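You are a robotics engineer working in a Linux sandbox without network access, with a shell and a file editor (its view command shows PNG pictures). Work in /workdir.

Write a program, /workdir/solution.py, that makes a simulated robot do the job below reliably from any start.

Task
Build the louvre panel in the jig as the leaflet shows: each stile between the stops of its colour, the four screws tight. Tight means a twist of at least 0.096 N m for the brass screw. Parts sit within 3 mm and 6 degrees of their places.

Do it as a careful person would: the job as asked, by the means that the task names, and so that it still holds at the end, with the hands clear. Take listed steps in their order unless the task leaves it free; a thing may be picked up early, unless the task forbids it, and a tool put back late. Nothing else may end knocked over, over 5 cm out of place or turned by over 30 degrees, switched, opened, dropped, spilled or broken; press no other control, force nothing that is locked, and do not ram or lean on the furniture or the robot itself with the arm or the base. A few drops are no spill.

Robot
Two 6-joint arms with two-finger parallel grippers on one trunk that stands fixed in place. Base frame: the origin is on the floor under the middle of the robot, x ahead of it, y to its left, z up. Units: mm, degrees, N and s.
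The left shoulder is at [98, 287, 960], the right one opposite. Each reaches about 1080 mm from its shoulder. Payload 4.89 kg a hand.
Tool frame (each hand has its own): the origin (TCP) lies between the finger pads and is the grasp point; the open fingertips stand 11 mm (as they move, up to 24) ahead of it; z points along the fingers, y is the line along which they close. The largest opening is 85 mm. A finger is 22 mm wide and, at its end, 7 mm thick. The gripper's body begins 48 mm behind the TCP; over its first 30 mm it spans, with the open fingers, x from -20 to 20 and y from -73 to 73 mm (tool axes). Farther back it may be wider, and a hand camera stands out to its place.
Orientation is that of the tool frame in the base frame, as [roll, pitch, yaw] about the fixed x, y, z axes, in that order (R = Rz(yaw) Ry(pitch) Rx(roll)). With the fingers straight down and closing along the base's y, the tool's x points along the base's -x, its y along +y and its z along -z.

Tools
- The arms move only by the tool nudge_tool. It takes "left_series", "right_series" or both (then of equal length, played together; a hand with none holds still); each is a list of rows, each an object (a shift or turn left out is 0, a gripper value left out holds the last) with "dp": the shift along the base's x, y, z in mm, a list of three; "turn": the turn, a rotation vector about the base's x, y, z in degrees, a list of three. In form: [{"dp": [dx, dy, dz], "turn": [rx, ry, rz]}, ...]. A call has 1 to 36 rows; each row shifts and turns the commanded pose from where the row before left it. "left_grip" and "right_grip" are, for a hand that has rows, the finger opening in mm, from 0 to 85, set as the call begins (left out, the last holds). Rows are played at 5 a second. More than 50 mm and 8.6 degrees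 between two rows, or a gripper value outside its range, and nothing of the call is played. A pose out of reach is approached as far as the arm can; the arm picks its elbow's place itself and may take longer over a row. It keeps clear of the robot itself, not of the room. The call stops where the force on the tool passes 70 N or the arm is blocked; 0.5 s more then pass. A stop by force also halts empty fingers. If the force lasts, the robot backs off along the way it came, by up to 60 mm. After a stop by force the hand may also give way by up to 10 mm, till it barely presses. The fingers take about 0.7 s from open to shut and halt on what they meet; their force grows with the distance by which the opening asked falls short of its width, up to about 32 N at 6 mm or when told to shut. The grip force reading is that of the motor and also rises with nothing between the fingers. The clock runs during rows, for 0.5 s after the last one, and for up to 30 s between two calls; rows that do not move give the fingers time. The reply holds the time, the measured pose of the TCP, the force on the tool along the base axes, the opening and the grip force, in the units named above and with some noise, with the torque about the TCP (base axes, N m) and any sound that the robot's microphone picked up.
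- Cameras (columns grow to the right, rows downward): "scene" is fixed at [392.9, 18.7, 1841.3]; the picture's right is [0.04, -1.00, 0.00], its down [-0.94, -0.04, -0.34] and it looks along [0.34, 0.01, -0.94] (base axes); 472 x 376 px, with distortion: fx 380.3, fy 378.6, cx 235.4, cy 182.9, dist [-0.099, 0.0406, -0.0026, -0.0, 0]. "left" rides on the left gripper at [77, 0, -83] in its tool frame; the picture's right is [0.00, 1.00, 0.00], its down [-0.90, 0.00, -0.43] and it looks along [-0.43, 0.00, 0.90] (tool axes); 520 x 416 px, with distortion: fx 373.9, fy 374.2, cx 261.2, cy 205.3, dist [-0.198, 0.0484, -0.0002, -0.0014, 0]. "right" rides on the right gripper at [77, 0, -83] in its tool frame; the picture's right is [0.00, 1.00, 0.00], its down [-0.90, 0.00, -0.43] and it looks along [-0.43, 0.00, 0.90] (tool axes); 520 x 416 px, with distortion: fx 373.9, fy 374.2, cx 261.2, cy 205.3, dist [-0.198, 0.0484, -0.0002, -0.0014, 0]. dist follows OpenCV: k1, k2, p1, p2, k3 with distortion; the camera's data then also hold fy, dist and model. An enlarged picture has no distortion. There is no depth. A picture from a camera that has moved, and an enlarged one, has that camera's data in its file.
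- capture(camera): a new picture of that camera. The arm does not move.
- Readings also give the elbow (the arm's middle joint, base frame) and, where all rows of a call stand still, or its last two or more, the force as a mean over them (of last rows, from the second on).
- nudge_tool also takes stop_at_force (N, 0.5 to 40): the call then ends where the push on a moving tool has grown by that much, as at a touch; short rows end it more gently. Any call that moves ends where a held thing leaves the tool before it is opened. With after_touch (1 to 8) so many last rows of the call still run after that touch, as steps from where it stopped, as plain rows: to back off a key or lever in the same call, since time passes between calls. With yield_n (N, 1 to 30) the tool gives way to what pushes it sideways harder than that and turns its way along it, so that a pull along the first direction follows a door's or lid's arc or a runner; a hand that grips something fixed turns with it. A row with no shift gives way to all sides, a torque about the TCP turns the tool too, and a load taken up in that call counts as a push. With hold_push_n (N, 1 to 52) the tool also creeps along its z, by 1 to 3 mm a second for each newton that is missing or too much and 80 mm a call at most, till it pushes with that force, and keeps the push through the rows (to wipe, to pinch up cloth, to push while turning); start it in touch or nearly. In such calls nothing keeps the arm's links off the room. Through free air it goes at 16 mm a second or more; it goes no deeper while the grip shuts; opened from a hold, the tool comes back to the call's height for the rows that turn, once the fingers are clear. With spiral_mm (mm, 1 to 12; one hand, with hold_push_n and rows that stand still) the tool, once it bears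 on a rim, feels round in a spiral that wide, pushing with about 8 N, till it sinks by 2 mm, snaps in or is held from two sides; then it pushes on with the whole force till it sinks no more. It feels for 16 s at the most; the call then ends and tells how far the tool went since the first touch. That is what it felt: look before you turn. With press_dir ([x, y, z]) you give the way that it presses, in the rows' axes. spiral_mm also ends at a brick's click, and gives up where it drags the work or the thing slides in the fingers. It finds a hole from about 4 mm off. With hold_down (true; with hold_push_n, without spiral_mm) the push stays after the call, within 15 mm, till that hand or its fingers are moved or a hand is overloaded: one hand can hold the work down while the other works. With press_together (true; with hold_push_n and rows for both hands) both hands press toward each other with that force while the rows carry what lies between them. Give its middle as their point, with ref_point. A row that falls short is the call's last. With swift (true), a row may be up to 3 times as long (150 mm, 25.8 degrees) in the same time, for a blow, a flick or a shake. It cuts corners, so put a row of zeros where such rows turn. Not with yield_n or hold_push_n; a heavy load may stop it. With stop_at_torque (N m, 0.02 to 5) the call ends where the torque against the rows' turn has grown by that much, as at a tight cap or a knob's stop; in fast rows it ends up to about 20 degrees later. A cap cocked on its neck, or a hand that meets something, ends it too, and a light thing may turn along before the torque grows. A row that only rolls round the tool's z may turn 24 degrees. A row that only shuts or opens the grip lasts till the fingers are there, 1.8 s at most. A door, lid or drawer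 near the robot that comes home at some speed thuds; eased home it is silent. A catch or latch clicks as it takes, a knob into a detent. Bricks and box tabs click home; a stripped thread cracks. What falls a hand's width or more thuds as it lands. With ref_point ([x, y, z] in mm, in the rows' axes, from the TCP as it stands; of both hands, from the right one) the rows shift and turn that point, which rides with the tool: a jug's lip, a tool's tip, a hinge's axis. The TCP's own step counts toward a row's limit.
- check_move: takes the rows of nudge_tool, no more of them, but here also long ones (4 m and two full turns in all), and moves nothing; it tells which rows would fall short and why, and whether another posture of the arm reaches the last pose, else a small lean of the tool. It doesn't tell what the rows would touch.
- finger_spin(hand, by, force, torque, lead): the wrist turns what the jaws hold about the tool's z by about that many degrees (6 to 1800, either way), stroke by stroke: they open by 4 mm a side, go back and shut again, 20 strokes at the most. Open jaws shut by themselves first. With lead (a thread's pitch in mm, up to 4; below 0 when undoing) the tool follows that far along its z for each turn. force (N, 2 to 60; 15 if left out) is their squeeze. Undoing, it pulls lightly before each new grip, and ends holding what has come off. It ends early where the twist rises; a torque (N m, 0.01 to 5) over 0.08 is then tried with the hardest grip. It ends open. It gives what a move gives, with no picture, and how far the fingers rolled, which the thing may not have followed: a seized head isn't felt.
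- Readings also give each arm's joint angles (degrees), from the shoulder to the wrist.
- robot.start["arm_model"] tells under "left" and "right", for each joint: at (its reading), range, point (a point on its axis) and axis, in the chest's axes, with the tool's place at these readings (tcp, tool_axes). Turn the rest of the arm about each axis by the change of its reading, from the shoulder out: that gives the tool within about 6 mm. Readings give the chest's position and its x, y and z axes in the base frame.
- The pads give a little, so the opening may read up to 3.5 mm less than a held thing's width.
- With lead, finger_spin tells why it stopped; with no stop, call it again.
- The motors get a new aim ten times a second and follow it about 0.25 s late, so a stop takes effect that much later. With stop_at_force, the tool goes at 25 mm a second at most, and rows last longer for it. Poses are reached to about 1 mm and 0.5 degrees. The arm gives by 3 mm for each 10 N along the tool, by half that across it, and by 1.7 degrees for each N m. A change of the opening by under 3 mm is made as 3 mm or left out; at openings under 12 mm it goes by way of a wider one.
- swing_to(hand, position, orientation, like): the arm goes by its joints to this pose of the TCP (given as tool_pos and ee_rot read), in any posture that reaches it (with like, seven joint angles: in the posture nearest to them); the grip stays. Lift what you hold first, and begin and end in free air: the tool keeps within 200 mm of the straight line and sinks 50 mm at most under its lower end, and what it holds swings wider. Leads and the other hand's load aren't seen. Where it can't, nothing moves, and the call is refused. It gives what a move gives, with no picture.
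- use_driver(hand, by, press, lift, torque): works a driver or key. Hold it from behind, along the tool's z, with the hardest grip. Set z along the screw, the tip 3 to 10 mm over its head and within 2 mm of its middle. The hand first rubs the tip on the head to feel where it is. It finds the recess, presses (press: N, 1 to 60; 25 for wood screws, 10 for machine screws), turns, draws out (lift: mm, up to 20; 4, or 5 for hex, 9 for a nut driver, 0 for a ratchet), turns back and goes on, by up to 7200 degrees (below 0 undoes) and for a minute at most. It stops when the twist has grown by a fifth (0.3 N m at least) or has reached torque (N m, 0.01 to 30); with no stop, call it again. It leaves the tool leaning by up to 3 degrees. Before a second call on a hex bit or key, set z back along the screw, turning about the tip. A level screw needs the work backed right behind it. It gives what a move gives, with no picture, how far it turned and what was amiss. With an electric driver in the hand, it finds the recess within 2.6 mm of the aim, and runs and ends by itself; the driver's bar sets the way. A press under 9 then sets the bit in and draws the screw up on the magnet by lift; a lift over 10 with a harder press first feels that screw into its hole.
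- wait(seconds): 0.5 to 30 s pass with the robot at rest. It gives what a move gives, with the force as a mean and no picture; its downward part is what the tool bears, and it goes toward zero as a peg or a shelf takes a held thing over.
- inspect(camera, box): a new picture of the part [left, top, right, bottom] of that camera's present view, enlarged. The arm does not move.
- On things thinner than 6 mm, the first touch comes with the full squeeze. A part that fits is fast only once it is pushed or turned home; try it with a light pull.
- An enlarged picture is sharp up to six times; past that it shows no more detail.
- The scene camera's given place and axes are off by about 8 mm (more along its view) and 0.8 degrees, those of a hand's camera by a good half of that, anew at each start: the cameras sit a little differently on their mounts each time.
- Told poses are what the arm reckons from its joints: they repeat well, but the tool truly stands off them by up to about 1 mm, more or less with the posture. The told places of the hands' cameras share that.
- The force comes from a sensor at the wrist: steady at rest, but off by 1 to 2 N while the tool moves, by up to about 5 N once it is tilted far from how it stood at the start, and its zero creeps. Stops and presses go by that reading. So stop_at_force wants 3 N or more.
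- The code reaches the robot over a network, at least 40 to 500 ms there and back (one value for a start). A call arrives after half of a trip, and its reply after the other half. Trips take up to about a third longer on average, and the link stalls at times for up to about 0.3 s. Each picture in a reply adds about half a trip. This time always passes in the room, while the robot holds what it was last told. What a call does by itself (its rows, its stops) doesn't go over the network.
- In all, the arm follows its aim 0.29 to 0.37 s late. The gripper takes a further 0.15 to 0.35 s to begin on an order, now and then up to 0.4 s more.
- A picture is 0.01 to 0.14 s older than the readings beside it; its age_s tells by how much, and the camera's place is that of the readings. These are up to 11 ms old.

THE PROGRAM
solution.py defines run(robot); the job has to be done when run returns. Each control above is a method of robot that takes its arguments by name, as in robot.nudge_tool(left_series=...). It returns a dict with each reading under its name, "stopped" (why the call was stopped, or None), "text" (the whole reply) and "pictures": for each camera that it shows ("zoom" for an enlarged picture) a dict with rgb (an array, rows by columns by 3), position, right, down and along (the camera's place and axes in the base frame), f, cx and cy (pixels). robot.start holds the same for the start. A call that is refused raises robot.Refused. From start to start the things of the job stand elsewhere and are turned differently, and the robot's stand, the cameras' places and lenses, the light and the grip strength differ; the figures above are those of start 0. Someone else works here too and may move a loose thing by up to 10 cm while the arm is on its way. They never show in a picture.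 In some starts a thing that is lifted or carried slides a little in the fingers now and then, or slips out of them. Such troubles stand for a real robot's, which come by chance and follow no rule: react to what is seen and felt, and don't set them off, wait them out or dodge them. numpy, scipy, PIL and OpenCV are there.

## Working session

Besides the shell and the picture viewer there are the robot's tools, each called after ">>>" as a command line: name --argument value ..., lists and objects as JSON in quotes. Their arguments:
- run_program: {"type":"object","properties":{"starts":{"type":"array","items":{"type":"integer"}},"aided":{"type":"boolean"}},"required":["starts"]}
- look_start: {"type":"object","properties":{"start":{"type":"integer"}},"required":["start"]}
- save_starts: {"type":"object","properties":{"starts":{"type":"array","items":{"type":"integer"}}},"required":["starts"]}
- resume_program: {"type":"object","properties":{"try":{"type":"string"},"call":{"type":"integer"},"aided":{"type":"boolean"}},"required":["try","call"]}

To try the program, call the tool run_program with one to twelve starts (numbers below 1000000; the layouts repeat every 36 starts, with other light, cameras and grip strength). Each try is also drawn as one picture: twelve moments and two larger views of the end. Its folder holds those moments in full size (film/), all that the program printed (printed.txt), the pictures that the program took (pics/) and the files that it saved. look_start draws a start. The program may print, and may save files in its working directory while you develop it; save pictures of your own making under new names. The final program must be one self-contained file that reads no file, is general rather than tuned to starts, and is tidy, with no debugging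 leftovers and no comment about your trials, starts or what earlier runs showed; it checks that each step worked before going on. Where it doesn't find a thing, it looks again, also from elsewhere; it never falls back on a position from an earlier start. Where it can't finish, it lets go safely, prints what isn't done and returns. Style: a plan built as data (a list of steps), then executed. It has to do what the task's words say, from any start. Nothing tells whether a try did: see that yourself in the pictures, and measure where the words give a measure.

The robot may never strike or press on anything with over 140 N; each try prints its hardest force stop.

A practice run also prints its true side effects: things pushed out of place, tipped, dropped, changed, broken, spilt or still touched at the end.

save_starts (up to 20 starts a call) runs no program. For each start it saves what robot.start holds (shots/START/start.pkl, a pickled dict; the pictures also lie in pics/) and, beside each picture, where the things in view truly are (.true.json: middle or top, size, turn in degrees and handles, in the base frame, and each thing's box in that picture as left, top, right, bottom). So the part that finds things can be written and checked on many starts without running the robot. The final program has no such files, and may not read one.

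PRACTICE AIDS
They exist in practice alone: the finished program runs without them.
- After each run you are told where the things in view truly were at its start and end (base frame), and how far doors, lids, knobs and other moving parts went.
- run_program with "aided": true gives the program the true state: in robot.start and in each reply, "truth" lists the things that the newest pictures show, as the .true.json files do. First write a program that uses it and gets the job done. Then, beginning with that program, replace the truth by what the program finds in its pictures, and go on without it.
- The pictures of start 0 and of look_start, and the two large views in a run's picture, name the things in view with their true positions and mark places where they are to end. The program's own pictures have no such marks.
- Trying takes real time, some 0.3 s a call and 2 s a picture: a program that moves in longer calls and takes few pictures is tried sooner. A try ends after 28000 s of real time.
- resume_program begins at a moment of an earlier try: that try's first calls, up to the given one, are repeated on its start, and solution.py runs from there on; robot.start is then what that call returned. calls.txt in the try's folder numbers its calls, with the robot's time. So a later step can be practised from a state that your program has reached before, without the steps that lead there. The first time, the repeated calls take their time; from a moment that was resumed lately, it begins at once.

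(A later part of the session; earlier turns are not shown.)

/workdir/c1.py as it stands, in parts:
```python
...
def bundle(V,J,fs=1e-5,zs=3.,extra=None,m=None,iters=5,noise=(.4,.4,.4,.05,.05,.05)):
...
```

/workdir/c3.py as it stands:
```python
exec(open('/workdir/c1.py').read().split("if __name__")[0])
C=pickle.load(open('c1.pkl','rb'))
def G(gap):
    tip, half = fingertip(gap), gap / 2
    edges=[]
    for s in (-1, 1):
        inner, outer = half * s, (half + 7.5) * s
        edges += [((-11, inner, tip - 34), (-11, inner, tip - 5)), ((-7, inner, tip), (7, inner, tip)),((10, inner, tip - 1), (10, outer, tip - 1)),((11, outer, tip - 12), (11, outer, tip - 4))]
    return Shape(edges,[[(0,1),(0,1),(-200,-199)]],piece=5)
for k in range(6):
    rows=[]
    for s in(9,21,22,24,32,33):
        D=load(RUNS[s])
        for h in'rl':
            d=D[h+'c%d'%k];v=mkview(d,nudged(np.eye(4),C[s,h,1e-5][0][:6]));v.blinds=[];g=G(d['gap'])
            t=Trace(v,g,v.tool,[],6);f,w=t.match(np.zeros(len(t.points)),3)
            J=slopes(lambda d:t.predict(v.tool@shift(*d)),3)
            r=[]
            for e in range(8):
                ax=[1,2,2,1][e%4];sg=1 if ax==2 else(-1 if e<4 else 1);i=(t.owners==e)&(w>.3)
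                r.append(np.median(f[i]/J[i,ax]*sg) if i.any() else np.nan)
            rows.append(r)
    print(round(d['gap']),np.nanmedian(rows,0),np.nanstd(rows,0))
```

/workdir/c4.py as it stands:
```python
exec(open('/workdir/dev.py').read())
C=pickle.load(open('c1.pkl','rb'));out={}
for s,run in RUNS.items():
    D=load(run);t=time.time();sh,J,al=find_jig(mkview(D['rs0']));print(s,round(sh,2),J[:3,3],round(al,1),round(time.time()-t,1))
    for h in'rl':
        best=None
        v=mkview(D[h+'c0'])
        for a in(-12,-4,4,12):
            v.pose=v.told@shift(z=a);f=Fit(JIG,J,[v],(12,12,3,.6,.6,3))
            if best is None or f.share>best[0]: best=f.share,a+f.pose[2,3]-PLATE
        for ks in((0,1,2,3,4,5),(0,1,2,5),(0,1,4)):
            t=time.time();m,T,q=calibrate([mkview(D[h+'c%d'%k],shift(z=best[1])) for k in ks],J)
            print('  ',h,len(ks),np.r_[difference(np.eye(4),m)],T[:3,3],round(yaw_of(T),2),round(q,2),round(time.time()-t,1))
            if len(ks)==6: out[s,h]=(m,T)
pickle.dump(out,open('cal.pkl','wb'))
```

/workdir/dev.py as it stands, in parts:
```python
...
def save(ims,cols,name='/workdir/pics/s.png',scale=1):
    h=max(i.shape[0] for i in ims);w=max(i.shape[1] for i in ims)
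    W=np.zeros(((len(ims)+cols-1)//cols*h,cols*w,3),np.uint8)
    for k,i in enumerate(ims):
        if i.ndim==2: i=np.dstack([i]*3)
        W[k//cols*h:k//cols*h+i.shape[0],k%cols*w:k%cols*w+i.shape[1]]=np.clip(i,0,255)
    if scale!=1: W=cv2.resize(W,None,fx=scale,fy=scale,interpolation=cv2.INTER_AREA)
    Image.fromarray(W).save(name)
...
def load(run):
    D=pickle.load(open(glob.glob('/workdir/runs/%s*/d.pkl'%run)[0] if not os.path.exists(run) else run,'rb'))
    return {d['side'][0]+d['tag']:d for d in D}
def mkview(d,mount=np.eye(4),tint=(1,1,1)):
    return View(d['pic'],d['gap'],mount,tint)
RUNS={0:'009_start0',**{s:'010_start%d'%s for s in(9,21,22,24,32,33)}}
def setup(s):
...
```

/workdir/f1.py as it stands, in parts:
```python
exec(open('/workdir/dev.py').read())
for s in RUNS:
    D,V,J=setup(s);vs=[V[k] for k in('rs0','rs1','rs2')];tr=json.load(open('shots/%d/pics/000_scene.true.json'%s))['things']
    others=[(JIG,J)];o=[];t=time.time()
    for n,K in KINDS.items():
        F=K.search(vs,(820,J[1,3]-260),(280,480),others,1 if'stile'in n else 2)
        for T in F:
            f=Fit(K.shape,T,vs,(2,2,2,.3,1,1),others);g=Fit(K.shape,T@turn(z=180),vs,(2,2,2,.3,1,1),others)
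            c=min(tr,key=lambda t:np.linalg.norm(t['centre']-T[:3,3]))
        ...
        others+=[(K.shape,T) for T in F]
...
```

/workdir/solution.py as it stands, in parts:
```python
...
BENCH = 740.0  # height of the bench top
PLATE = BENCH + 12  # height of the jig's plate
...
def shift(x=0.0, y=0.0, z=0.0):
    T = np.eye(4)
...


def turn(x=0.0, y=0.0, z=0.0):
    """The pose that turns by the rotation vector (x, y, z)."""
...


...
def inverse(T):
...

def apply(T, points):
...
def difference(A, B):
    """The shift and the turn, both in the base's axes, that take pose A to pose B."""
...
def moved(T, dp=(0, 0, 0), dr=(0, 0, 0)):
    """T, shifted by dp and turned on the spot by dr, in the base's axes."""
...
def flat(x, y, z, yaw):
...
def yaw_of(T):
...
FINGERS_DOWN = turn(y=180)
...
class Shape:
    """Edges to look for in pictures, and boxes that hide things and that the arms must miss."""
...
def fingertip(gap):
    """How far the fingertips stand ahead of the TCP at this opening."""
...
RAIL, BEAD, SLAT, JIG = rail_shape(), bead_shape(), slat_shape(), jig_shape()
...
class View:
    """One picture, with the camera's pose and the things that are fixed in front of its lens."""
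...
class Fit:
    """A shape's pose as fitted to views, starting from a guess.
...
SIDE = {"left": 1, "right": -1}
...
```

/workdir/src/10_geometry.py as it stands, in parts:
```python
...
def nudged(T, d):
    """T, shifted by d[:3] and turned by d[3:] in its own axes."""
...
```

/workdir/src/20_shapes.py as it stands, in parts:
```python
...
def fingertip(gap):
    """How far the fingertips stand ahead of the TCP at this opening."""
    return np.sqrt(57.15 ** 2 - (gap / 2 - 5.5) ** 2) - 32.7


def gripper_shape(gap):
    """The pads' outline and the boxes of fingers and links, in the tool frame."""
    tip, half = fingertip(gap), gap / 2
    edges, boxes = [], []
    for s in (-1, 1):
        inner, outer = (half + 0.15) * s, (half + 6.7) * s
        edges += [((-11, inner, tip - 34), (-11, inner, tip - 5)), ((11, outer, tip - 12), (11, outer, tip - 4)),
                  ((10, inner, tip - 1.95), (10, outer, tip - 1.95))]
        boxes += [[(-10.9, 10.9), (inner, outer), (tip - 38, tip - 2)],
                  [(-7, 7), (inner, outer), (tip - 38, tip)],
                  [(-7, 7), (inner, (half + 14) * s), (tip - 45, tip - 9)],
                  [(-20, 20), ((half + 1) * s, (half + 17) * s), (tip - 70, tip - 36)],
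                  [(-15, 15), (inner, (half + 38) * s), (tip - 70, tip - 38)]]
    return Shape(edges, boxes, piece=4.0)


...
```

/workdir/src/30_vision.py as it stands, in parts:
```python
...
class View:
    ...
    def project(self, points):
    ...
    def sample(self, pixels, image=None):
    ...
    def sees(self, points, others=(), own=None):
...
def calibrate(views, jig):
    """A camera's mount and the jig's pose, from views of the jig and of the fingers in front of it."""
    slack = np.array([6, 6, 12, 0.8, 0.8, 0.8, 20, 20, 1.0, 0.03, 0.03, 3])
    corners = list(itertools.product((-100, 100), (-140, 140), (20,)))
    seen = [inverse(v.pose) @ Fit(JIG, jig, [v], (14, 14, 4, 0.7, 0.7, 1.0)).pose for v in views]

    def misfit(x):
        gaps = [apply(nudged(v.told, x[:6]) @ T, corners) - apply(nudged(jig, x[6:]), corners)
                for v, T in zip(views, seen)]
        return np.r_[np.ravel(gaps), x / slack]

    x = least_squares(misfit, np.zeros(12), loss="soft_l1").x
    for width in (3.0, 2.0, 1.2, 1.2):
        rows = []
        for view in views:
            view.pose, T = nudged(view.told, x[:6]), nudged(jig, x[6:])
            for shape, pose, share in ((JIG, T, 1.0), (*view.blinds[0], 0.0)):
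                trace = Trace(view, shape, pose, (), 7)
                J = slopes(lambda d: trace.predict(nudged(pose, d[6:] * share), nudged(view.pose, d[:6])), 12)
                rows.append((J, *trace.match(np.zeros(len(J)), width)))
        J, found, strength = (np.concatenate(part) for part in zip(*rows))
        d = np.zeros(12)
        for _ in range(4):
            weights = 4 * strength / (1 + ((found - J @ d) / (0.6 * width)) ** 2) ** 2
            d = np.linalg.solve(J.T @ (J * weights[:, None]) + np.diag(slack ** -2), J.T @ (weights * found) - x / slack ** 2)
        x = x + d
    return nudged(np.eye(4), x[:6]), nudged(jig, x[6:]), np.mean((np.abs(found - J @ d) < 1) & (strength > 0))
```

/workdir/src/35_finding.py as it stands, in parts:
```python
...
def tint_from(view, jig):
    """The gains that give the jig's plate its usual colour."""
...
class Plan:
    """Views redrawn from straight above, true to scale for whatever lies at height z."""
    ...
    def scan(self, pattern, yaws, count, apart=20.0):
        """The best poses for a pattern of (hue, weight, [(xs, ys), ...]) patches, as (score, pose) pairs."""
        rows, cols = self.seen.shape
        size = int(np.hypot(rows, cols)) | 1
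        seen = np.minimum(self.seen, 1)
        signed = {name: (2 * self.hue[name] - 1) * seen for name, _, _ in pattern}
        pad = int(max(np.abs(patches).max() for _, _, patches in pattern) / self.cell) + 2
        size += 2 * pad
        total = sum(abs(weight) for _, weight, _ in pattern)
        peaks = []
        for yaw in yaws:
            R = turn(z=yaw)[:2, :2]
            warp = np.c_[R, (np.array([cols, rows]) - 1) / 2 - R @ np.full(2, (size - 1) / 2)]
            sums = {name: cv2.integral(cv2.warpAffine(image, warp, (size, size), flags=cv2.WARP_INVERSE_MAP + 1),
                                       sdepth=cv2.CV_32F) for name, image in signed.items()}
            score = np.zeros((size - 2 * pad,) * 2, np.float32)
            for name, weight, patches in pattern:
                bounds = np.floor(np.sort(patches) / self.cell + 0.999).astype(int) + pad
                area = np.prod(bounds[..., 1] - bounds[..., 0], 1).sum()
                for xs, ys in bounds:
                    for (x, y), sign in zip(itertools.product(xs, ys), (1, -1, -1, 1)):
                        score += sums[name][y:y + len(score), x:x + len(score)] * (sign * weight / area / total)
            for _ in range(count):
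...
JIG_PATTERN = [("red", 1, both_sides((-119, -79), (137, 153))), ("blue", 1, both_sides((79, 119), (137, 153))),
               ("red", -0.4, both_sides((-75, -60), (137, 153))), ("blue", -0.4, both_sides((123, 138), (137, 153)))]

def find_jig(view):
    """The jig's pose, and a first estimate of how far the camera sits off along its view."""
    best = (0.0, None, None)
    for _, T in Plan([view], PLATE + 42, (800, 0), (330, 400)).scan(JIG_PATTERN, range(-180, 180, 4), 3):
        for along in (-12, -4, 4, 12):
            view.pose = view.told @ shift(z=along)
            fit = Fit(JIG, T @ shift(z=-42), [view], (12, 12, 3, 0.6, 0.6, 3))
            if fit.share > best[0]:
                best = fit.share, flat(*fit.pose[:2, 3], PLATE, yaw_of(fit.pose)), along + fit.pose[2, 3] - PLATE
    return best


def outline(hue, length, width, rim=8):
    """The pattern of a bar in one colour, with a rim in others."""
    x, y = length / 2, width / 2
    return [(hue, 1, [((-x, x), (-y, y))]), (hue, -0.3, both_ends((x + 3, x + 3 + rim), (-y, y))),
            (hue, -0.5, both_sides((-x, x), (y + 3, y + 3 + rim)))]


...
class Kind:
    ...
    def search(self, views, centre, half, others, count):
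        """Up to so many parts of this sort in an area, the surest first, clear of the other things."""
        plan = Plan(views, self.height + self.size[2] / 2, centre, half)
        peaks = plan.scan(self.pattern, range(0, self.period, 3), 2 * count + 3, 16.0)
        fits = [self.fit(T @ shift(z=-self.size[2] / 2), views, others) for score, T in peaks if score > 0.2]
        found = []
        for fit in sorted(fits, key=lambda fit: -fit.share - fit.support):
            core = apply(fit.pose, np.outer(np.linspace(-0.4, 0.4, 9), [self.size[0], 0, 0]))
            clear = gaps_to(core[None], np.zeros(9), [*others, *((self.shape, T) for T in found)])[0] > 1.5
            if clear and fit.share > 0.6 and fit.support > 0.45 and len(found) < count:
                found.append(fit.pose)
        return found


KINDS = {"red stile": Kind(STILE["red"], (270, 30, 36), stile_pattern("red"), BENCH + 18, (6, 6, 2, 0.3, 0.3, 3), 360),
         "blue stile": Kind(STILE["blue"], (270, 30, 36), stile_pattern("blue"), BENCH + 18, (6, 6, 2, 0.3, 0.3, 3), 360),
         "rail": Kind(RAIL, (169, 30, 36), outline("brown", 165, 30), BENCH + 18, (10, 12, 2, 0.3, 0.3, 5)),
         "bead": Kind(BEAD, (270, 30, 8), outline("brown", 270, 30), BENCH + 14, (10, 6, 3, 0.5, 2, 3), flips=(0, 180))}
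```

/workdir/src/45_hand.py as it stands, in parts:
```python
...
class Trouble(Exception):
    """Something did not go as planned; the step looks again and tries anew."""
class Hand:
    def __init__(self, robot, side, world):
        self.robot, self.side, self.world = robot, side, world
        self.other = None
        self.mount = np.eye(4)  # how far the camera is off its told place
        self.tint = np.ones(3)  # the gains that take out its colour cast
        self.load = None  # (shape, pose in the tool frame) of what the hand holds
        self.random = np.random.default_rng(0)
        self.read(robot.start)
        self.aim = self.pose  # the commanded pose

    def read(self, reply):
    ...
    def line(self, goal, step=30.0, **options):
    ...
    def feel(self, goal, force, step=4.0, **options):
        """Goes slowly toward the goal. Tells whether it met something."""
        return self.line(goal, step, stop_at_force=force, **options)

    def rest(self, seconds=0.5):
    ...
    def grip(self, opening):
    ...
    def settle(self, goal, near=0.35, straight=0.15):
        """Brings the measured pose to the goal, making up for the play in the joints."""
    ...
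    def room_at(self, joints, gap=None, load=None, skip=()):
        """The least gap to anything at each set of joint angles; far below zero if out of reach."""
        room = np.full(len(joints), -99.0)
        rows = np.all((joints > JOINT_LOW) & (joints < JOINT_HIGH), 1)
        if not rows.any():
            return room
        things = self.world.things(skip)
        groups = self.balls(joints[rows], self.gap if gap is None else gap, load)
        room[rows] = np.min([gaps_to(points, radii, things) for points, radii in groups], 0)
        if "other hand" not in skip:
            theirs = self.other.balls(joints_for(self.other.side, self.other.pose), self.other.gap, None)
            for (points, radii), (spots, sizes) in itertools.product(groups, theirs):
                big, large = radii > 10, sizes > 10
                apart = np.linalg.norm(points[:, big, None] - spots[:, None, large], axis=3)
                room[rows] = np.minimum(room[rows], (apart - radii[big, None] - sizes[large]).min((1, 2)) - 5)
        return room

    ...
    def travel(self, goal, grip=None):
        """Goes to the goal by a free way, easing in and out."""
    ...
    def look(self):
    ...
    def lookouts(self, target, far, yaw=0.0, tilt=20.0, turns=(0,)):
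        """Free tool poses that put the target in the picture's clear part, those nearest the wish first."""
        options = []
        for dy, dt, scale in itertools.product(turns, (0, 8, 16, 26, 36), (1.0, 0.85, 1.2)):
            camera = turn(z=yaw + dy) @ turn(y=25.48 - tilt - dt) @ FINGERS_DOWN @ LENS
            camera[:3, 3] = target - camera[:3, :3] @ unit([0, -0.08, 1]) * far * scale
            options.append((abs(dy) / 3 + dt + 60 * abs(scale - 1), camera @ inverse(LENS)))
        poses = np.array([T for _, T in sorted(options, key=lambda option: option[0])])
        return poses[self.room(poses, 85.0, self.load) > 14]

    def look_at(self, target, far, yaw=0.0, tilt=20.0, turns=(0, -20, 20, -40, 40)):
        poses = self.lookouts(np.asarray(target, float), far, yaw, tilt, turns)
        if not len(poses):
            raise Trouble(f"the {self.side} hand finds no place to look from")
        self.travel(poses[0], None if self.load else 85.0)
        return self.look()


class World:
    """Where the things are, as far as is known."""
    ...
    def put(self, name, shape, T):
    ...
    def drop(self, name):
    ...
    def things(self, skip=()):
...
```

```bash
cd /workdir && cat > mk.sh <<'E'
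#!/bin/sh
# usage: mk.sh [dev files]; with no argument builds the final program (lines ending in "# dev" dropped)
cd /workdir
if [ $# -eq 0 ]; then cat src/*.py | grep -v '# dev$' > solution.py; else cat src/*.py devlib.py "$@" > solution.py; fi
python3 -c "import ast;ast.parse(open('/workdir/solution.py').read())"
E
cat > devlib.py <<'E'


import pickle,time,traceback,os
np.set_printoptions(precision=2,suppress=True,linewidth=200)
CALLS=[0];CLOCK=[0];LOG=[]
class Spy:
    def __init__(s,r): s._r=r;s.start=r.start;s.Refused=r.Refused;s.truth=r.start.get('truth')
    def __getattr__(s,n):
        f=getattr(s._r,n)
        def g(**k):
            r=f(**k);CALLS[0]+=1;CLOCK[0]=r.get('clock',CLOCK[0])
            if r.get('truth'): s.truth=r['truth']
            for key in r:
                if 'sound' in key or 'heard' in key: note('SOUND',r[key])
            if r.get('stopped') and 'stop_at_force' not in k: note('STOP',n,r['stopped'])
            return r
        return g
def note(*a):
    print('[%d %.0f]'%(CALLS[0],CLOCK[0]),*[pp(x) for x in a])
def pp(x):
    if isinstance(x,np.ndarray) and x.shape==(4,4): return '<%s r%s>'%(x[:3,3].round(1),Rotation.from_matrix(x[:3,:3]).as_euler('xyz',degrees=True).round(1))
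    if isinstance(x,(float,np.floating)): return '%.2f'%x
    return x
def keep(tag,view,**k):
    v=View.__new__(View);v.__dict__.update(view.__dict__);v.rgb=np.clip(view.rgb,0,255).astype(np.uint8);v.smooth=None
    v.blinds=[(s.__dict__,T) for s,T in view.blinds]
    pickle.dump((v.__dict__,k),open('v%04d_%s.pkl'%(CALLS[0],tag.replace(' ','_')),'wb'))
def checkpoint(job,tag):
    job.right.rest()
    d=dict(calls=CALLS[0],poses=job.world.poses,shapes={k:v.__dict__ for k,v in job.world.shapes.items()},
        hands={h.side:dict(mount=h.mount,tint=h.tint,aim=h.aim,jig=h.jig) for h in(job.left,job.right)},
        job={k:v for k,v in job.__dict__.items() if k not in('robot','world','left','right')})
    pickle.dump(d,open('ck_%s.pkl'%tag.replace(' ','_'),'wb'));note('CHECKPOINT',tag)
def restore(job,path):
    d=pickle.load(open(path,'rb'));CALLS[0]=d['calls'];job.world.poses=d['poses']
    for k,v in d['shapes'].items():
        s=Shape.__new__(Shape);s.__dict__.update(v);job.world.shapes[k]=s
    for h in(job.left,job.right): h.__dict__.update(d['hands'][h.side])
    job.__dict__.update(d['job'])
E
cat >> dev.py <<'E'
def kept(path):
    d,k=pickle.load(open(glob.glob(path)[0],'rb'));v=View.__new__(View);v.__dict__.update(d);v.rgb=v.rgb.astype(np.float32);v.smooth=cv2.GaussianBlur(v.rgb,(0,0),.7)
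    def sh(x):
        s=Shape.__new__(Shape);s.__dict__.update(x);return s
    v.blinds=[(sh(a),T) for a,T in v.blinds];v.k=k;return v
def note(*a): print(*a)
def keep(*a,**k): pass
E
python3 - <<'E'
s=open('/workdir/src/45_hand.py').read()
s=s.replace('''        self.load = None ''','''        self.jig = None  # the jig's pose as this hand sees it
        self.load = None ''')
open('/workdir/src/45_hand.py','w').write(s)
s=open('/workdir/src/35_finding.py').read()
a=s.index('def find_jig');b=s.index('def outline')
s=s[:a]+'''def fit_jig(view, guess):
    """For a camera that is not calibrated: the share of edges found, the jig's pose, and the camera's offset along its view."""
    fits = []
    for along in (-12, -4, 4, 12):
        view.pose = view.told @ shift(z=along)
        fit = Fit(JIG, guess, [view], (12, 12, 3, 0.6, 0.6, 3))
        fits.append((fit.share, flat(*fit.pose[:2, 3], PLATE, yaw_of(fit.pose)), along + fit.pose[2, 3] - PLATE))
    return max(fits, key=lambda fit: fit[0])


def find_jig(view, centre):
    peaks = Plan([view], PLATE + 42, centre, (330, 400)).scan(JIG_PATTERN, range(0, 360, 4), 3)
    return max((fit_jig(view, T @ shift(z=-42)) for _, T in peaks), key=lambda fit: fit[0])


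'''+s[b:]
open('/workdir/src/35_finding.py','w').write(s)
E
cat > src/50_shop.py <<'E'


# ---------------------------------------------------------------- getting to know the bench

def block(xs, ys, zs):
    return Shape([], [[xs, ys, zs]])


def kind_of(name):
    return KINDS[name.rstrip(" 0123456789")]


WOODWORK = ["red stile", "blue stile", "rail 1", "rail 2", "bead 1", "bead 2"]


class Shop:
    """The two hands and what they know of the bench."""

    def __init__(self, robot):
        self.robot, self.world = robot, World()
        self.left, self.right = Hand(robot, "left", self.world), Hand(robot, "right", self.world)
        self.left.other, self.right.other = self.right, self.left
        self.seated = set()  # the names of the parts that are in their places

    def spot(self, x, y, z=0.0):
        """A point given in the jig's frame."""
        return apply(self.right.jig, (x, y, z))

    def park(self, hand):
        hand.travel(shift(520, 400 * SIDE[hand.side], 1080) @ FINGERS_DOWN, None if hand.load else 85.0)

    def set_up(self):
        """Finds the jig and calibrates both hand cameras on it."""
        world = self.world
        world.put("unknown", block((700, 1500), (-900, 900), (BENCH, BENCH + 260)), np.eye(4))
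        self.park(self.left)
        for centre in ((800, 0), (800, -200), (800, 150), (700, 0)):
            share, jig, _ = find_jig(self.right.look_at((*centre, PLATE), 420), centre)
            if share > 0.6:
                break
        else:
            raise Trouble("the jig is not to be seen")
        self.right.jig = jig
        world.put("unknown", block((-250, 600), (-900, 900), (0, 55)), jig)
        world.put("jig", JIG, jig)
        world.put("wall", block((-900, 700), (670, 900), (-800, 1000)), jig)
        world.put("leaflet", block((150, 500), (-330, 330), (0, 260)), jig)
        world.put("drivers", block((-150, 200), (430, 620), (0, 220)), jig)
        for hand in (self.right, self.left):
            self.calibrate(hand)
            self.park(hand)
        world.put("jig", JIG, self.right.jig)
        world.drop("unknown")

    def calibrate(self, hand):
        jig, pictures = self.right.jig, []
        for yaw, tilt, far, gap in ((0, 15, 350, 85), (0, 45, 330, 20), (-50, 20, 350, 35), (50, 20, 350, 55)):
            hand.look_at(jig[:3, 3], far, yaw, tilt, grip=gap)
            hand.rest()
            pictures.append(hand.look())
        _, jig, along = fit_jig(pictures[0], jig)
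        for view in pictures:
            view.pose = view.told @ shift(z=along)
        hand.mount, hand.jig, quality = calibrate(pictures, jig)
        note("calibrated", hand.side, hand.mount, hand.jig, quality)  # dev
        if quality < 0.75:
            raise Trouble(f"the {hand.side} camera does not agree with the jig")
        hand.tint = hand.tint * tint_from(pictures[0], hand.jig)

    def survey_woodwork(self):
        """Finds the stiles, rails and beads that are still loose."""
        hand, world = self.right, self.world
        loose = [name for name in WOODWORK if name not in self.seated]
        views = [hand.look_at(self.spot(20, y), 420) for y in (-20, -290, -540)]
        for name in loose:
            world.drop(name)
        for kind, names in itertools.groupby(loose, kind_of):
            names = list(names)
            others = world.things(skip=("bench", "leaflet", "wall", "drivers"))
            for name, T in zip(names, kind.search(views, self.spot(40, -260), (300, 500), others, len(names))):
                world.put(name, kind.shape, T)
                note("found", name, T)  # dev
E
cat > src/55_woodwork.py <<'E'


# ---------------------------------------------------------------- stiles, rails and beads

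def grasp_pose(width, low, offset, tilt, flip):
    """The tool's pose in a part's frame: across its y, leaning along it, the pads' lowest corner at height low."""
    lean = np.radians(tilt)
    anchor = shift(offset, 0, low + 8 * np.cos(lean) + 11 * abs(np.sin(lean)))
    return anchor @ turn(z=flip) @ turn(y=-tilt) @ FINGERS_DOWN @ shift(z=8 - fingertip(width))


def above(T, height):
    return moved(T, (0, 0, height))


class Woodwork(Shop):
    def choose_grasp(self, hand, name, seats):
        """The grasp, the opening and the seat that leave the hand most room at both ends."""
        kind, T = kind_of(name), self.world.poses[name]
        length, width, height = kind.size
        depths = [height - 0.9] if height < 12 else [25, 18, 12]
        options = [(abs(tilt) / 8 + abs(offset) / 12 + rank * 2.5, grasp_pose(width, height / 2 - depth, offset, tilt, flip))
                   for rank, depth in enumerate(depths) for flip in (0, 180) for tilt in range(-40, 41, 8)
                   for offset in np.linspace(-0.16, 0.16, 5) * length]
        costs, grasps = (np.array(part) for part in zip(*options))
        skip = (name, "other hand")
        best = None
        for opening, extra in ((width + 10, 0), (width + 5, 1.5)):
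            here = np.minimum(hand.room(T @ grasps, opening, skip=skip), hand.room(shift(z=60) @ T @ grasps, opening, skip=skip))
            for seat in seats:
                there = np.minimum(hand.room(seat @ grasps, width + 5, skip=skip) + 1.5,
                                   hand.room(shift(z=65) @ seat @ grasps, width, skip=skip))
                room = np.minimum(here, there)
                total = costs + extra + 4 * np.maximum(2.0 - room, 0) + 99 * (room < -0.5)
                if best is None or total.min() < best[0]:
                    best = total.min(), grasps[total.argmin()], opening, seat
        note("grasp", name, best[0], best[1], best[2])  # dev
        if best[0] > 90:
            raise Trouble(f"no way to grip the {name}")
        return best[1:]

    def refit(self, name, views, slack=(4, 4, 2, 0.3, 0.3, 2)):
        """Brings a part's pose up to date. Tells whether it is still about where it was."""
        fit = Fit(kind_of(name).shape, self.world.poses[name], views, slack, self.world.things(skip=(name, "bench", "leaflet")))
        note("refit", name, fit.share, fit.support, fit.pose, np.r_[difference(self.world.poses[name], fit.pose)])  # dev
        if fit.share < 0.55 or fit.support < 0.35:
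            return False
        self.world.poses[name] = fit.pose
        return True

    def pick(self, hand, name, seats):
        """Takes a loose part up. Gives the seat that suits the grasp."""
        world, kind = self.world, kind_of(name)
        T = world.poses[name]
        yaw = (yaw_of(T) + 180) % 180 - 90
        view = hand.look_at(T[:3, 3], 270, yaw, 15, (0, 180, -180, -30, 30, -60, 60, -90, 90))
        keep("pre " + name, view, T=T)  # dev
        if not self.refit(name, [view], kind.slack):
            raise Trouble(f"the {name} is not where it was")
        grasp, opening, seat = self.choose_grasp(hand, name, seats)
        hand.travel(above(world.poses[name] @ grasp, 60), opening)
        hand.settle(above(world.poses[name] @ grasp, 60))
        close = hand.look()
        keep("hover " + name, close, T=world.poses[name])  # dev
        if not self.refit(name, [close], (1.5, 3, 1, 0.3, 0.3, 1)):
            raise Trouble(f"the {name} has been moved")
        goal = world.poses[name] @ grasp
        hand.settle(above(goal, 60))
        if hand.feel(moved(hand.aim, (0, 0, -60)), 6.0):
            hand.line(above(hand.aim, 60))
            raise Trouble(f"the fingers met something beside the {name}")
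        hand.settle(goal)
        hand.grip(0)
        note("gripped", hand.gap, hand.force, np.r_[difference(goal, hand.pose)])  # dev
        hand.load = kind.shape, inverse(hand.pose) @ world.poses[name]
        world.drop(name)
        hand.line(above(hand.aim, 15), 5)
        hand.line(above(hand.aim, 45), 15)
        return seat

    def check_load(self, hand):
        view = hand.look()
        fit = Fit(hand.load[0], view.tool @ hand.load[1], [view], (4, 1, 3, 1, 4, 1))
        keep("load", view, T=fit.pose)  # dev
        note("load", hand.gap, fit.share, fit.support, fit.spread, np.r_[difference(view.tool @ hand.load[1], fit.pose)])  # dev

    def place(self, hand, name, seat):
        goal = seat @ inverse(hand.load[1])
        hand.travel(above(goal, 62))
        self.check_load(hand)
        hand.settle(above(goal, 62))
        met = hand.feel(moved(hand.aim, (0, 0, -58)), 7.0) or hand.feel(moved(hand.aim, (0, 0, -9)), 4.0, 1.0)
        note("down", met, hand.force, np.r_[difference(goal, hand.pose)])  # dev
        hand.rest()
        note("rest", hand.force, np.r_[difference(goal, hand.pose)])  # dev
        self.world.put(name, hand.load[0], seat)
        hand.grip(kind_of(name).size[1] + 6)
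        hand.load = None
        hand.line(above(hand.aim, 60), 15)
        self.seated.add(name)
E
python3 - <<'E'
s=open('/workdir/src/45_hand.py').read()
s=s.replace("def look_at(self, target, far, yaw=0.0, tilt=20.0, turns=(0, -20, 20, -40, 40)):","def look_at(self, target, far, yaw=0.0, tilt=20.0, turns=(0, -20, 20, -40, 40), grip=85.0):")
s=s.replace("self.travel(poses[0], None if self.load else 85.0)","self.travel(poses[0], None if self.load else grip)")
s=s.replace("options.append((abs(dy) / 3 + dt","options.append((abs((dy + 90) % 180 - 90) / 3 + abs(yaw + dy) / 30 + dt")
open('/workdir/src/45_hand.py','w').write(s)
E
cat > t3.py <<'E'
def run(robot):
    job=Woodwork(Spy(robot));R=job.right
    try:
        job.set_up();job.survey_woodwork();checkpoint(job,'setup')
        J=R.jig
        for name,seats in [('red stile',[shift(-90,0,18)@turn(z=-90)]),('blue stile',[shift(90,0,18)@turn(z=90)]),
            ('rail 1',[shift(0,120,18)@turn(z=a) for a in(0,180)]),('rail 2',[shift(0,-120,18)@turn(z=a) for a in(0,180)])]:
            seat=job.pick(R,name,[J@s for s in seats]);job.place(R,name,seat)
            v=R.look_at(job.spot(0,0,30),300);keep('after '+name,v);job.refit(name,[v]);checkpoint(job,name)
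    except Exception: traceback.print_exc(file=__import__('sys').stdout)
    print(' '*3000)
E
./mk.sh t3.py
```

```text
(no output)
```

>>> run_program --starts '[0]' --aided true

```text
start 0: the program ran to its end; ended at 133 s after 78 calls; force stops 0; side effects: none; picture: runs/011_start0/film.png
truly, at the start (base frame, mm): red-tipped stile middle [796.0, -178.0, 758.0], turned -1.0 degrees; louvre rail middle [849.0, -435.0, 758.0], turned -84.0 degrees; cover bead middle [757.0, -305.0, 754.0], turned 0.0 degrees; blue-tipped stile middle [808.0, -233.0, 758.0], turned -180.0 degrees; louvre rail middle [729.0, -519.0, 758.0], turned 80.0 degrees; cover bead middle [758.0, -367.0, 754.0], turned 0.0 degrees; louvre slat middle [724.0, 445.0, 767.0], turned -90.0 degrees; louvre slat middle [725.0, 413.0, 767.0], turned -90.0 degrees; louvre slat middle [726.0, 381.0, 767.0], turned -90.0 degrees; louvre slat middle [727.0, 349.0, 767.0], turned -90.0 degrees; louvre slat middle [728.0, 317.0, 767.0], turned -90.0 degrees; louvre slat middle [729.0, 285.0, 767.0], turned -90.0 degrees; brass screw middle [849.0, 411.0, 743.0], turned -167.0 degrees; brass screw middle [909.0, 381.0, 756.0], turned -91.0 degrees; brass screw middle [908.0, 331.0, 756.0], turned -91.0 degrees; brass screw middle [907.0, 281.0, 756.0], turned -91.0 degrees
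truly, at the end (base frame, mm): red-tipped stile middle [688.0, 50.0, 770.0], turned -90.0 degrees; louvre rail middle [849.0, -435.0, 758.0], turned -84.0 degrees; blue-tipped stile middle [808.0, -233.0, 758.0], turned -180.0 degrees; louvre rail middle [729.0, -519.0, 758.0], turned 80.0 degrees; cover bead middle [758.0, -367.0, 754.0], turned 0.0 degrees; louvre slat middle [724.0, 445.0, 767.0], turned -90.0 degrees; louvre slat middle [725.0, 413.0, 767.0], turned -90.0 degrees; louvre slat middle [726.0, 381.0, 767.0], turned -90.0 degrees; louvre slat middle [727.0, 349.0, 767.0], turned -90.0 degrees; louvre slat middle [728.0, 317.0, 767.0], turned -90.0 degrees; louvre slat middle [729.0, 285.0, 767.0], turned -90.0 degrees; brass screw middle [909.0, 381.0, 756.0], turned -91.0 degrees; brass screw middle [908.0, 331.0, 756.0], turned -91.0 degrees; brass screw middle [907.0, 281.0, 756.0], turned -91.0 degrees; leaflet middle [1052.0, 110.0, 873.0], turned -93.0 degrees; cross screwdriver middle [754.0, 554.0, 841.0], turned 17.0 degrees
```

```bash
cd /workdir && cat > p.sh <<'E'
#!/bin/sh
# print the latest (or given) run's log
d=$(ls -d /workdir/runs/${1:-}* | tail -1); sed 's/  */ /g' $d/printed.txt | cut -c1-${W:-220} | grep -v '^ *$' | tail -${2:-60}
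E
chmod +x p.sh; ./p.sh
```

```text
[19 26] calibrated right <[ -3.1 1.2 -10.6] r[0. 0.2 0.2]> <[779. 51.3 749.3] r[ 0.1 -0. -0.3]> 0.94
[36 54] calibrated left <[ 1.3 -1.8 5. ] r[-0.1 0. 0.2]> <[777.9 50. 751.5] r[0. 0.1 0. ]> 0.95
[43 68] found red stile <[ 797.2 -176.2 755.4] r[ 0.1 -0.2 -0.8]>
[43 68] found rail 1 <[ 729.4 -518.3 753.8] r[ 0.1 0. 170.2]>
[43 68] found rail 2 <[ 851.5 -434.5 754.8] r[-0. -0.1 5.6]>
[43 68] found bead 1 <[ 758.5 -365.3 751.5] r[ 0. -0.1 0.1]>
[43 68] found bead 2 <[ 758.4 -303.4 752.4] r[ 0. -0.2 0.1]>
[44 74] CHECKPOINT setup
[46 78] refit red stile 0.90 0.79 <[ 796.8 -177.5 756.1] r[ 0.2 -0.2 -0.9]> [-0.38 -1.27 0.65 0.15 0.05 -0.06]
[46 78] grasp red stile 0.00 <[-0. 0. 16.7] r[180. 0. 180.]> 40.00
[52 87] refit red stile 0.96 0.72 <[ 796.7 -177.5 756.1] r[ 0.2 -0.2 -0.8]> [-0.08 0. 0. -0.01 -0.03 0.02]
[62 103] gripped 29.90 [-0.05 0.98 -1.1 ] [ 0.13 0.05 -0.02 -0.22 -0.2 0.25]
[66 111] load 29.90 0.97 0.87 [0.3 0.28 0.61 0.93 0.65 0.1 ] [-0.03 0.01 0.28 0.16 -0.01 0.2 ]
[72 122] down True [-1.1 0.1 -2. ] [ 0.31 -0.91 2.19 -0.37 0.1 -0.19]
[73 123] rest [-0.83 -1.32 -1.91] [ 0.11 -1.01 3.29 -0.37 -0.4 0.11]
[77 131] refit red stile 0.83 0.73 <[688.6 52. 768.4] r[ 0. 0.1 -90.1]> [-0.33 0.36 1.17 0.04 -0. 0.14]
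[78 133] CHECKPOINT red stile
Traceback (most recent call last):
 File "solution.py", line 1132, in run
 seat=job.pick(R,name,[J@s for s in seats]);job.place(R,name,seat)
 File "solution.py", line 1039, in pick
 T = world.poses[name]
 ~~~~~~~~~~~^^^^^^
KeyError: 'blue stile'
```

```bash
cd /workdir && cat >> dev.py <<'E'
def pic(path):
    path=glob.glob(path)[0];j=json.load(open(path[:-4]+'.json'));j['rgb']=np.array(Image.open(path).convert('RGB'));return j
def ck(path): return pickle.load(open(glob.glob(path)[0],'rb'))
E
ls runs/011_start0/pics | grep png | tr '\n' ' '; cat runs/011_start0/pics/039_right.json | head -c 600; cat > c5.py <<'E'
exec(open('/workdir/c1.py').read().split("if __name__")[0])
C=pickle.load(open('cal.pkl','rb'));out={}
for s,run in RUNS.items():
    D=load(run)
    for h in'rl':
        m,J=C[s,h];J=flat(J[0,3],J[1,3],752,yaw_of(J));m=np.r_[difference(np.eye(4),m)]
        for fs in(1e-5,2):
            x,sd,res=bundle([mkview(D[h+'c%d'%k]) for k in range(6)],J,fs,zs=.1,m=m);T=nudged(J,x[7:13])
            if fs>1: print('f %.2f z %.1f'%(x[6],x[2]))
            else: print(s,h,x[:6],T[:3,3],round(yaw_of(T),2),'res %.3f'%res,end=' ')
            out[s,h,fs]=(x,T)
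pickle.dump(out,open('c1.pkl','wb'))
E
python3 c5.py; sed -i 's/for s in(9,21/for s in(0,9,21/' c3.py; python3 c3.py 2>&1 | grep -v Warn
```

```text
000_left.png 000_right.png 000_scene.png 003_right.png 006_right.png 008_right.png 010_right.png 013_right.png 015_right.png 018_right.png 021_right.png 023_right.png 027_left.png 030_left.png 032_left.png 034_left.png 037_left.png 039_left.png 042_left.png 045_left.png 049_right.png 051_right.png 054_right.png 058_right.png 065_right.png 083_right.png 096_right.png 0 r [ -2.78   2.68 -12.85   0.04   0.12  -0.06] [779.08  50.77 751.98] -0.02 res 0.128 f -0.39 z -11.6
0 l [ 1.44 -2.43  4.54 -0.21  0.    0.2 ] [777.69  50.06 751.99] -0.02 res 0.133 f -0.26 z 5.3
9 r [ 1.69 -0.11  0.63  0.39 -0.33 -0.24] [ 777.54 -100.57  751.99] -0.18 res 0.175 f -0.31 z 1.7
9 l [-0.43  0.06 -3.08 -0.35 -0.19  0.39] [777.82 -99.85 751.98] -0.13 res 0.124 f -0.39 z -1.7
21 r [ 0.13  1.21  3.2  -0.22  0.   -0.34] [827.75 -99.89 751.99] -0.13 res 0.175 f -0.31 z 4.3
21 l [ 1.27  2.64 -9.94  0.09  0.34  0.01] [ 827.68 -100.34  751.99] -0.07 res 0.183 f -0.32 z -8.8
22 r [ 1.34  0.16  2.36 -0.06 -0.1   0.53] [ 777.76 -100.41  751.99] -0.06 res 0.133 f -0.60 z 4.5
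22 l [ 1.77  2.47 -5.54 -0.16  0.25 -0.03] [ 776.97 -101.02  751.99] -0.19 res 0.140 f -0.31 z -4.4
24 r [-0.07  2.65 -6.89  0.55  0.52 -0.32] [828.3  -50.49 751.99] -0.19 res 0.131 f -0.66 z -4.5
24 l [-2.76 -2.63 -1.71 -0.2  -0.   -0.02] [828.03 -49.99 751.99] -0.22 res 0.144 f -0.27 z -0.8
32 r [-0.45  4.78  0.82 -0.39  0.14 -0.02] [777.82  50.3  751.98] -0.08 res 0.141 f -0.35 z 2.1
32 l [-1.51 -2.98 -9.67 -0.04  0.09 -0.07] [777.82  49.84 751.98] -0.15 res 0.147 f -0.41 z -8.1
33 r [ 2.67  2.68  2.25 -0.21 -0.37 -0.04] [827.65 -99.83 751.99] -0.05 res 0.140 f -0.28 z 3.2
33 l [  1.53   2.38 -11.59   0.    -0.46   0.04] [ 827.15 -100.08  751.99] -0.11 res 0.175 f -0.09 z -11.3
85 [ 0.07 -0.88 -1.49 -0.77  0.47 -1.91 -1.69 -0.33] [0.41 1.59 0.69 0.53 0.16 0.51 0.44 0.33]
40 [-0.03 -1.07 -2.2  -1.06  0.41 -3.54 -2.23 -0.53] [0.29 1.39 0.34 0.32 0.14 0.91 0.35 0.17]
10 [ -0.01   0.05  -2.25  -1.18   0.4  -11.17  -2.19  -0.64] [0.16 3.97 0.36 0.22 0.19 6.07 0.35 0.19]
60 [-0.06 -0.84 -2.05 -1.01  0.33 -2.13 -2.13 -0.54] [0.32 0.92 0.46 0.46 0.17 0.71 0.34 0.2 ]
26 [-0.12 -0.43 -2.22 -1.13  0.32 -4.4  -2.18 -0.59] [0.21 1.72 0.54 0.38 0.21 1.68 1.03 0.17]
0 [-0.25 16.24 -2.36 -2.14  0.25 16.24 -2.39 -1.62] [  0.52 191.67   0.34   0.42   0.52 191.67   0.34   0.18]cat: runs/011_start0/pics/039_right.json: No such file or directory
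```

```bash
cd /workdir && sed -i 's/(gap \/ 2 - 5.5) \*\* 2) - 32.7/(gap \/ 2 - 6.1) ** 2) - 32.75/; s/tip - 1.95/tip - 3.3/g; s/\[(-10.9, 10.9), (inner, outer), (tip - 38, tip - 2)\]/[(-10.9, 10.9), (inner, outer), (tip - 38, tip - 4.5)]/; s/\[(-7, 7), (inner, outer), (tip - 38, tip)\]/[(-7, 7), (inner, outer), (tip - 38, tip - 0.1)]/' src/20_shapes.py && sed -i 's/\[(-7, 7), (inner, outer), (tip - 38, tip - 0.1)\]/[(-7, 7), (inner, outer), (tip - 38, tip)]/' src/20_shapes.py && sed -i 's/20, 20, 1.0, 0.03, 0.03, 3/20, 20, 0.15, 0.03, 0.03, 3/' src/30_vision.py && sed -i "s/sh,J,al=find_jig(mkview(D\['rs0'\]))/sh,J,al=find_jig(mkview(D['rs0']),(800,0))/; s/((0,1,2,3,4,5),(0,1,2,5),(0,1,4))/((0,1,2,3,4,5),(0,1,2,5))/" c4.py && python3 c4.py | grep -E ' 4 ' ; python3 f1.py | sed 's/[01]\.[0-9]*\/[01]\.[0-9]*([01]\.[0-9]*)//g; s/  */ /g'; cat > f3.py <<'E'
exec(open('/workdir/dev.py').read())
c=ck('runs/011_start0/ck_setup.pkl');h=c['hands']['right']
vs=[View(pic('runs/011_start0/pics/%03d_right.png'%k),85,h['mount'],h['tint']) for k in(49,51,54)];print(h['tint'])
K=KINDS['blue stile'];P=Plan(vs,776,apply(h['jig'],(40,-260,0)),(300,500))
for s,T in P.scan(K.pattern,range(0,360,3),5,16):
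    f=K.fit(T@shift(z=-18),vs,[]);print(s,T[:2,3],yaw_of(T),f.share,f.support)
save([v.rgb for v in vs],3)
E
python3 f3.py
```

```text
   r 4 [ -3.07   2.62 -12.21   0.08   0.13  -0.05] [779.17  50.72 751.36] -0.05 0.93 0.2
   l 4 [ 1.24 -1.68  5.21 -0.06  0.07  0.19] [777.87  50.17 751.43] 0.02 0.93 0.2
   r 4 [ 0.57 -0.26  0.86  0.37 -0.11 -0.68] [ 777.67 -100.62  751.75] 0.3 0.91 0.2
   l 4 [-1.09  0.21 -2.22 -0.3  -0.08  0.13] [ 777.95 -100.06  751.15] 0.15 0.94 0.2
   r 4 [-0.45  1.16  3.56 -0.2   0.14 -0.54] [827.75 -99.72 751.6 ] 0.09 0.91 0.2
   l 4 [ 1.28  3.09 -9.45  0.15  0.36 -0.07] [ 827.96 -100.35  751.73] 0.01 0.93 0.2
   r 4 [ 0.9   0.15  2.59 -0.06 -0.04  0.44] [ 777.73 -100.46  751.74] 0.05 0.94 0.2
   l 4 [ 1.69  3.11 -5.02 -0.07  0.28 -0.26] [ 777.26 -101.1   751.64] 0.05 0.94 0.2
   r 4 [-0.42  2.12 -6.48  0.51  0.56 -0.28] [828.18 -50.59 751.63] -0.21 0.92 0.2
   l 4 [-3.49 -2.48 -1.07 -0.15  0.15 -0.19] [828.14 -49.95 751.51] -0.0 0.94 0.2
   r 4 [-1.13  4.52  1.14 -0.4   0.23  0.1 ] [777.88  50.28 751.6 ] -0.18 0.89 0.2
   l 4 [-1.65 -2.64 -9.01  0.02  0.1   0.14] [777.99  49.94 751.38] -0.36 0.93 0.2
   r 4 [ 1.98  2.69  2.29 -0.2  -0.23 -0.19] [827.54 -99.68 751.93] 0.14 0.95 0.2
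   l 4 [  0.87   2.87 -11.12   0.06  -0.31  -0.13] [827.48 -99.88 751.65] 0.1 0.94 0.2
0 4.0 6 red [ 1.3 1.7 -0. ] t0.2 | blue [ 1.1 1.3 -0.1] t0.1 | rail [ 2. 0.4 -2. ] t0.0 | rail [ 2.1 0.7 -1. ] t0.1 | bead [ 1.2 1.5 -0.4] t0.1 | bead [ 1.7 1.9 -0.6] t0.1
9 3.7 6 red [-0.7 -0.2 1.3] t0.2 | blue [-1.8 -0.5 1.2] t0.2 | rail [-0.7 -0.8 1.1] t0.1 | rail [-0.9 -0.7 1.1] t0.0 | bead [-1.5 -0.5 1.6] t0.0 | bead [-1.4 -0.2 1.4] t0.1
21 3.6 6 red [-0.7 0. 0.9] t0.1 | blue [-0.6 0.3 1.6] t0.2 | rail [-0.1 0.4 1. ] t0.0 | rail [0.2 0.1 0.4] t0.1 | bead [-0.1 0.1 1.1] t3.3 | bead [0.1 0.3 1.2] t0.2
22 3.7 6 red [-0.1 -0.3 0.9] t0.1 | blue [-0.9 0.5 1. ] t0.1 | rail [-0.2 -0.4 -0.2] t0.0 | rail [ 0.3 -0.1 -0.5] t0.1 | bead [-0.2 0.2 0.8] t3.5 | bead [-0.7 1.6 -1.8] t0.1
24 3.8 6 red [0. 0. 0.8] t0.1 | blue [0.7 0.3 1.1] t0.1 | rail [-0.4 0.3 0.8] t0.0 | rail [-0.4 -0.5 0.5] t0.0 | bead [-0.4 0.1 1.7] t0.1 | bead [-0.3 -0.7 0.8] t0.0
32 3.8 6 red [-1. 0.8 1.1] t0.1 | blue [0.2 0.6 1. ] t0.1 | rail [-0.1 0.8 0.1] t0.0 | rail [-0.2 0.2 0.7] t0.0 | bead [-0.6 0.8 1.3] t0.2 | bead [-0.4 0.7 1.2] t0.2
33 3.7 6 red [-0.1 1.1 0.4] t0.0 | blue [-0.3 0.8 1.5] t0.1 | rail [-0.7 0.2 0.7] t0.0 | rail [-0.4 0.6 0.5] t0.1 | bead [-0.4 0.6 1.4] t0.1 | bead [-0.5 0.8 0.9] t0.2
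[1.02 1.   0.94]
0.2982746362686157 [979.29 259.5 ] -144.00000000000003 0.2893698289899211 0.11307307110519518
0.2953862249851227 [967.67 274.76] -135.0 0.375980991405886 0.22211270860618765
0.29223477840423584 [988.05 234.71] -156.00000000000003 0.33172462665595726 0.1542780476754649
0.2773953080177307 [953.83 288.02] -126.0 0.2590630049295603 0.147920235074869
0.2396407127380371 [939.69 299.11] -117.0 0.24344291010268235 0.17972887658000164
```

```bash
cd /workdir && cat >> f3.py <<'E'
for v in vs:
    p=np.array([[809-119,-227,776],[809+119,-227,776]]);c=v.sample(v.project(p)[None])[0];print(v.sees(p),c,np.log((c[:,0]+8)/(c[:,1]+8)),np.log((c[:,2]+8)/(c[:,1]+8)))
E
python3 f3.py | tail -6
```

```text
[ True  True] [[114.28 114.86 143.24]
 [135.12 126.81 142.18]] [-0.    0.06] [0.21 0.11]
[ True  True] [[133.89  94.24  68.14]
 [ 82.4   50.68  33.05]] [0.33 0.43] [-0.29 -0.36]
[ True  True] [[110.83 104.79  80.99]
 [140.39 133.32 104.28]] [0.05 0.05] [-0.24 -0.23]
```

```bash
cd /workdir && sed -i 's/-227,776/-237,776/g' f3.py && echo "save([v.rgb for v in vs[:2]]+[np.dstack([P.hue['brown'],P.hue['red'],P.hue['blue']])[:416]*255],3)" >> f3.py && python3 f3.py | tail -6
```

```text
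[ True  True] [[ 92.57 119.03 176.39]
 [ 87.65 124.43 192.87]] [-0.23 -0.33] [0.37 0.42]
[ True  True] [[111.15 137.01 196.23]
 [ 94.81 128.29 196.59]] [-0.2  -0.28] [0.34 0.41]
[ True  True] [[ 96.06 128.88 196.51]
 [ 95.12 133.96 208.78]] [-0.27 -0.32] [0.4  0.42]
```

View /workdir/pics/s.png

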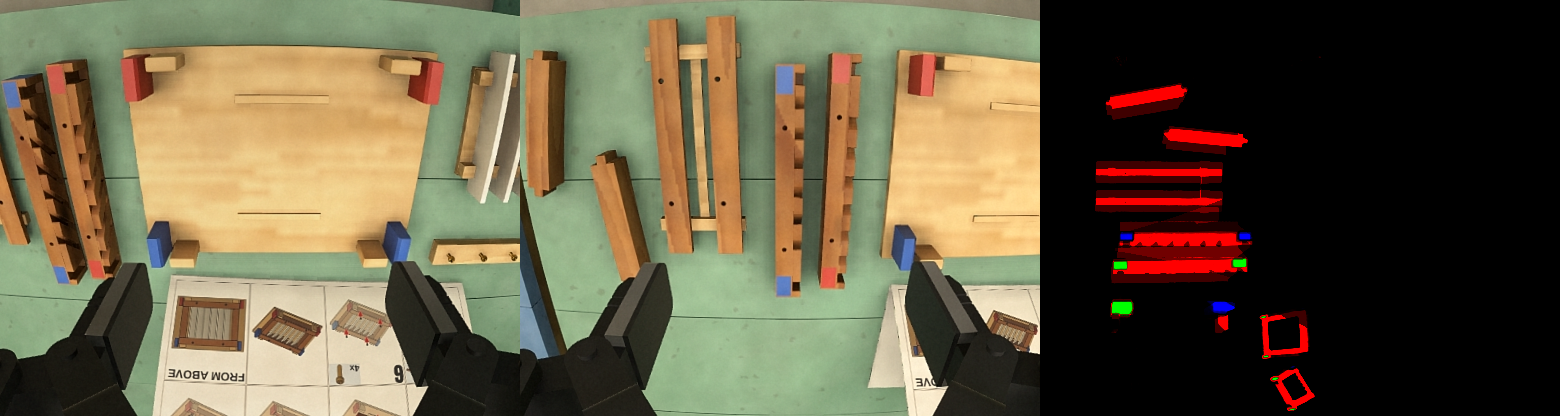

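```bash
cd /workdir && python3 - <<'E'
s=open('src/35_finding.py').read()
s=s.replace('''        seen = np.minimum(self.seen, 1)
        signed = {name: (2 * self.hue[name] - 1) * seen for name, _, _ in pattern}
''','')
s=s.replace('''sums = {name: cv2.integral(cv2.warpAffine(image, warp, (size, size), flags=cv2.WARP_INVERSE_MAP + 1),
                                       sdepth=cv2.CV_32F) for name, image in signed.items()}''','''sums = {name: cv2.integral(cv2.warpAffine(self.hue[name], warp, (size, size), flags=cv2.WARP_INVERSE_MAP + 1),
                                       sdepth=cv2.CV_32F) for name in {name for name, _, _ in pattern}}''')
s=s.replace("total = sum(abs(weight) for _, weight, _ in pattern)","total = sum(max(weight, 0) for _, weight, _ in pattern)")
s=s.replace("if score > 0.2]","if score > 0.3]")
open('src/35_finding.py','w').write(s)
E
python3 f3.py | head -4 | tail -3; python3 f1.py | cut -c1-10; python3 c4.py | grep -v '^ '
cat > t3.py <<'E'
def run(robot):
    job=Woodwork(Spy(robot));R=job.right
    try:
        job.set_up();job.survey_woodwork();checkpoint(job,'setup')
        J=R.jig
        for name,seats in [('red stile',[shift(-90,0,18)@turn(z=-90)]),('blue stile',[shift(90,0,18)@turn(z=90)]),
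            ('rail 1',[shift(0,120,18)@turn(z=a) for a in(0,180)]),('rail 2',[shift(0,-120,18)@turn(z=a) for a in(0,180)]),
            ('bead 1',[shift(-90,0,40)@turn(z=-90)]),('bead 2',[shift(90,0,40)@turn(z=90)])]:
            seat=job.pick(R,name,[J@s for s in seats]);job.place(R,name,seat)
            v=R.look_at(job.spot(0,0,30),300);keep('after '+name,v);job.refit(name,[v]);checkpoint(job,name)
    except Exception: traceback.print_exc(file=__import__('sys').stdout)
    print(' '*3000)
E
./mk.sh t3.py
```

```text
0.618034839630127 [ 807.76 -230.9 ] 0.0 0.8356723586323184 0.5676490749400007
0.5647728443145752 [ 782.49 -160.36] 36.0 0.275694136840165 0.24916273912308598
0.40412577986717224 [ 792.31 -174.96] 45.0 0.2233215853370704 0.19358437299642464
0 4.0 6 re
9 3.7 6 re
21 3.7 6 r
22 4.0 6 r
24 3.9 6 r
32 4.1 6 r
33 3.8 6 r
0 0.94 [777.63  53.3  752.  ] -13.6 1.2
9 0.89 [ 781.05 -100.02  752.  ] 0.8 1.1
21 0.9 [ 824.73 -100.46  752.  ] 1.5 1.1
22 0.92 [ 775.82 -101.88  752.  ] 1.2 1.1
24 0.96 [832.94 -54.49 752.  ] -5.6 1.1
32 0.93 [769.02  49.75 752.  ] -2.2 1.2
33 0.93 [824.25 -99.52 752.  ] -0.0 1.1
```

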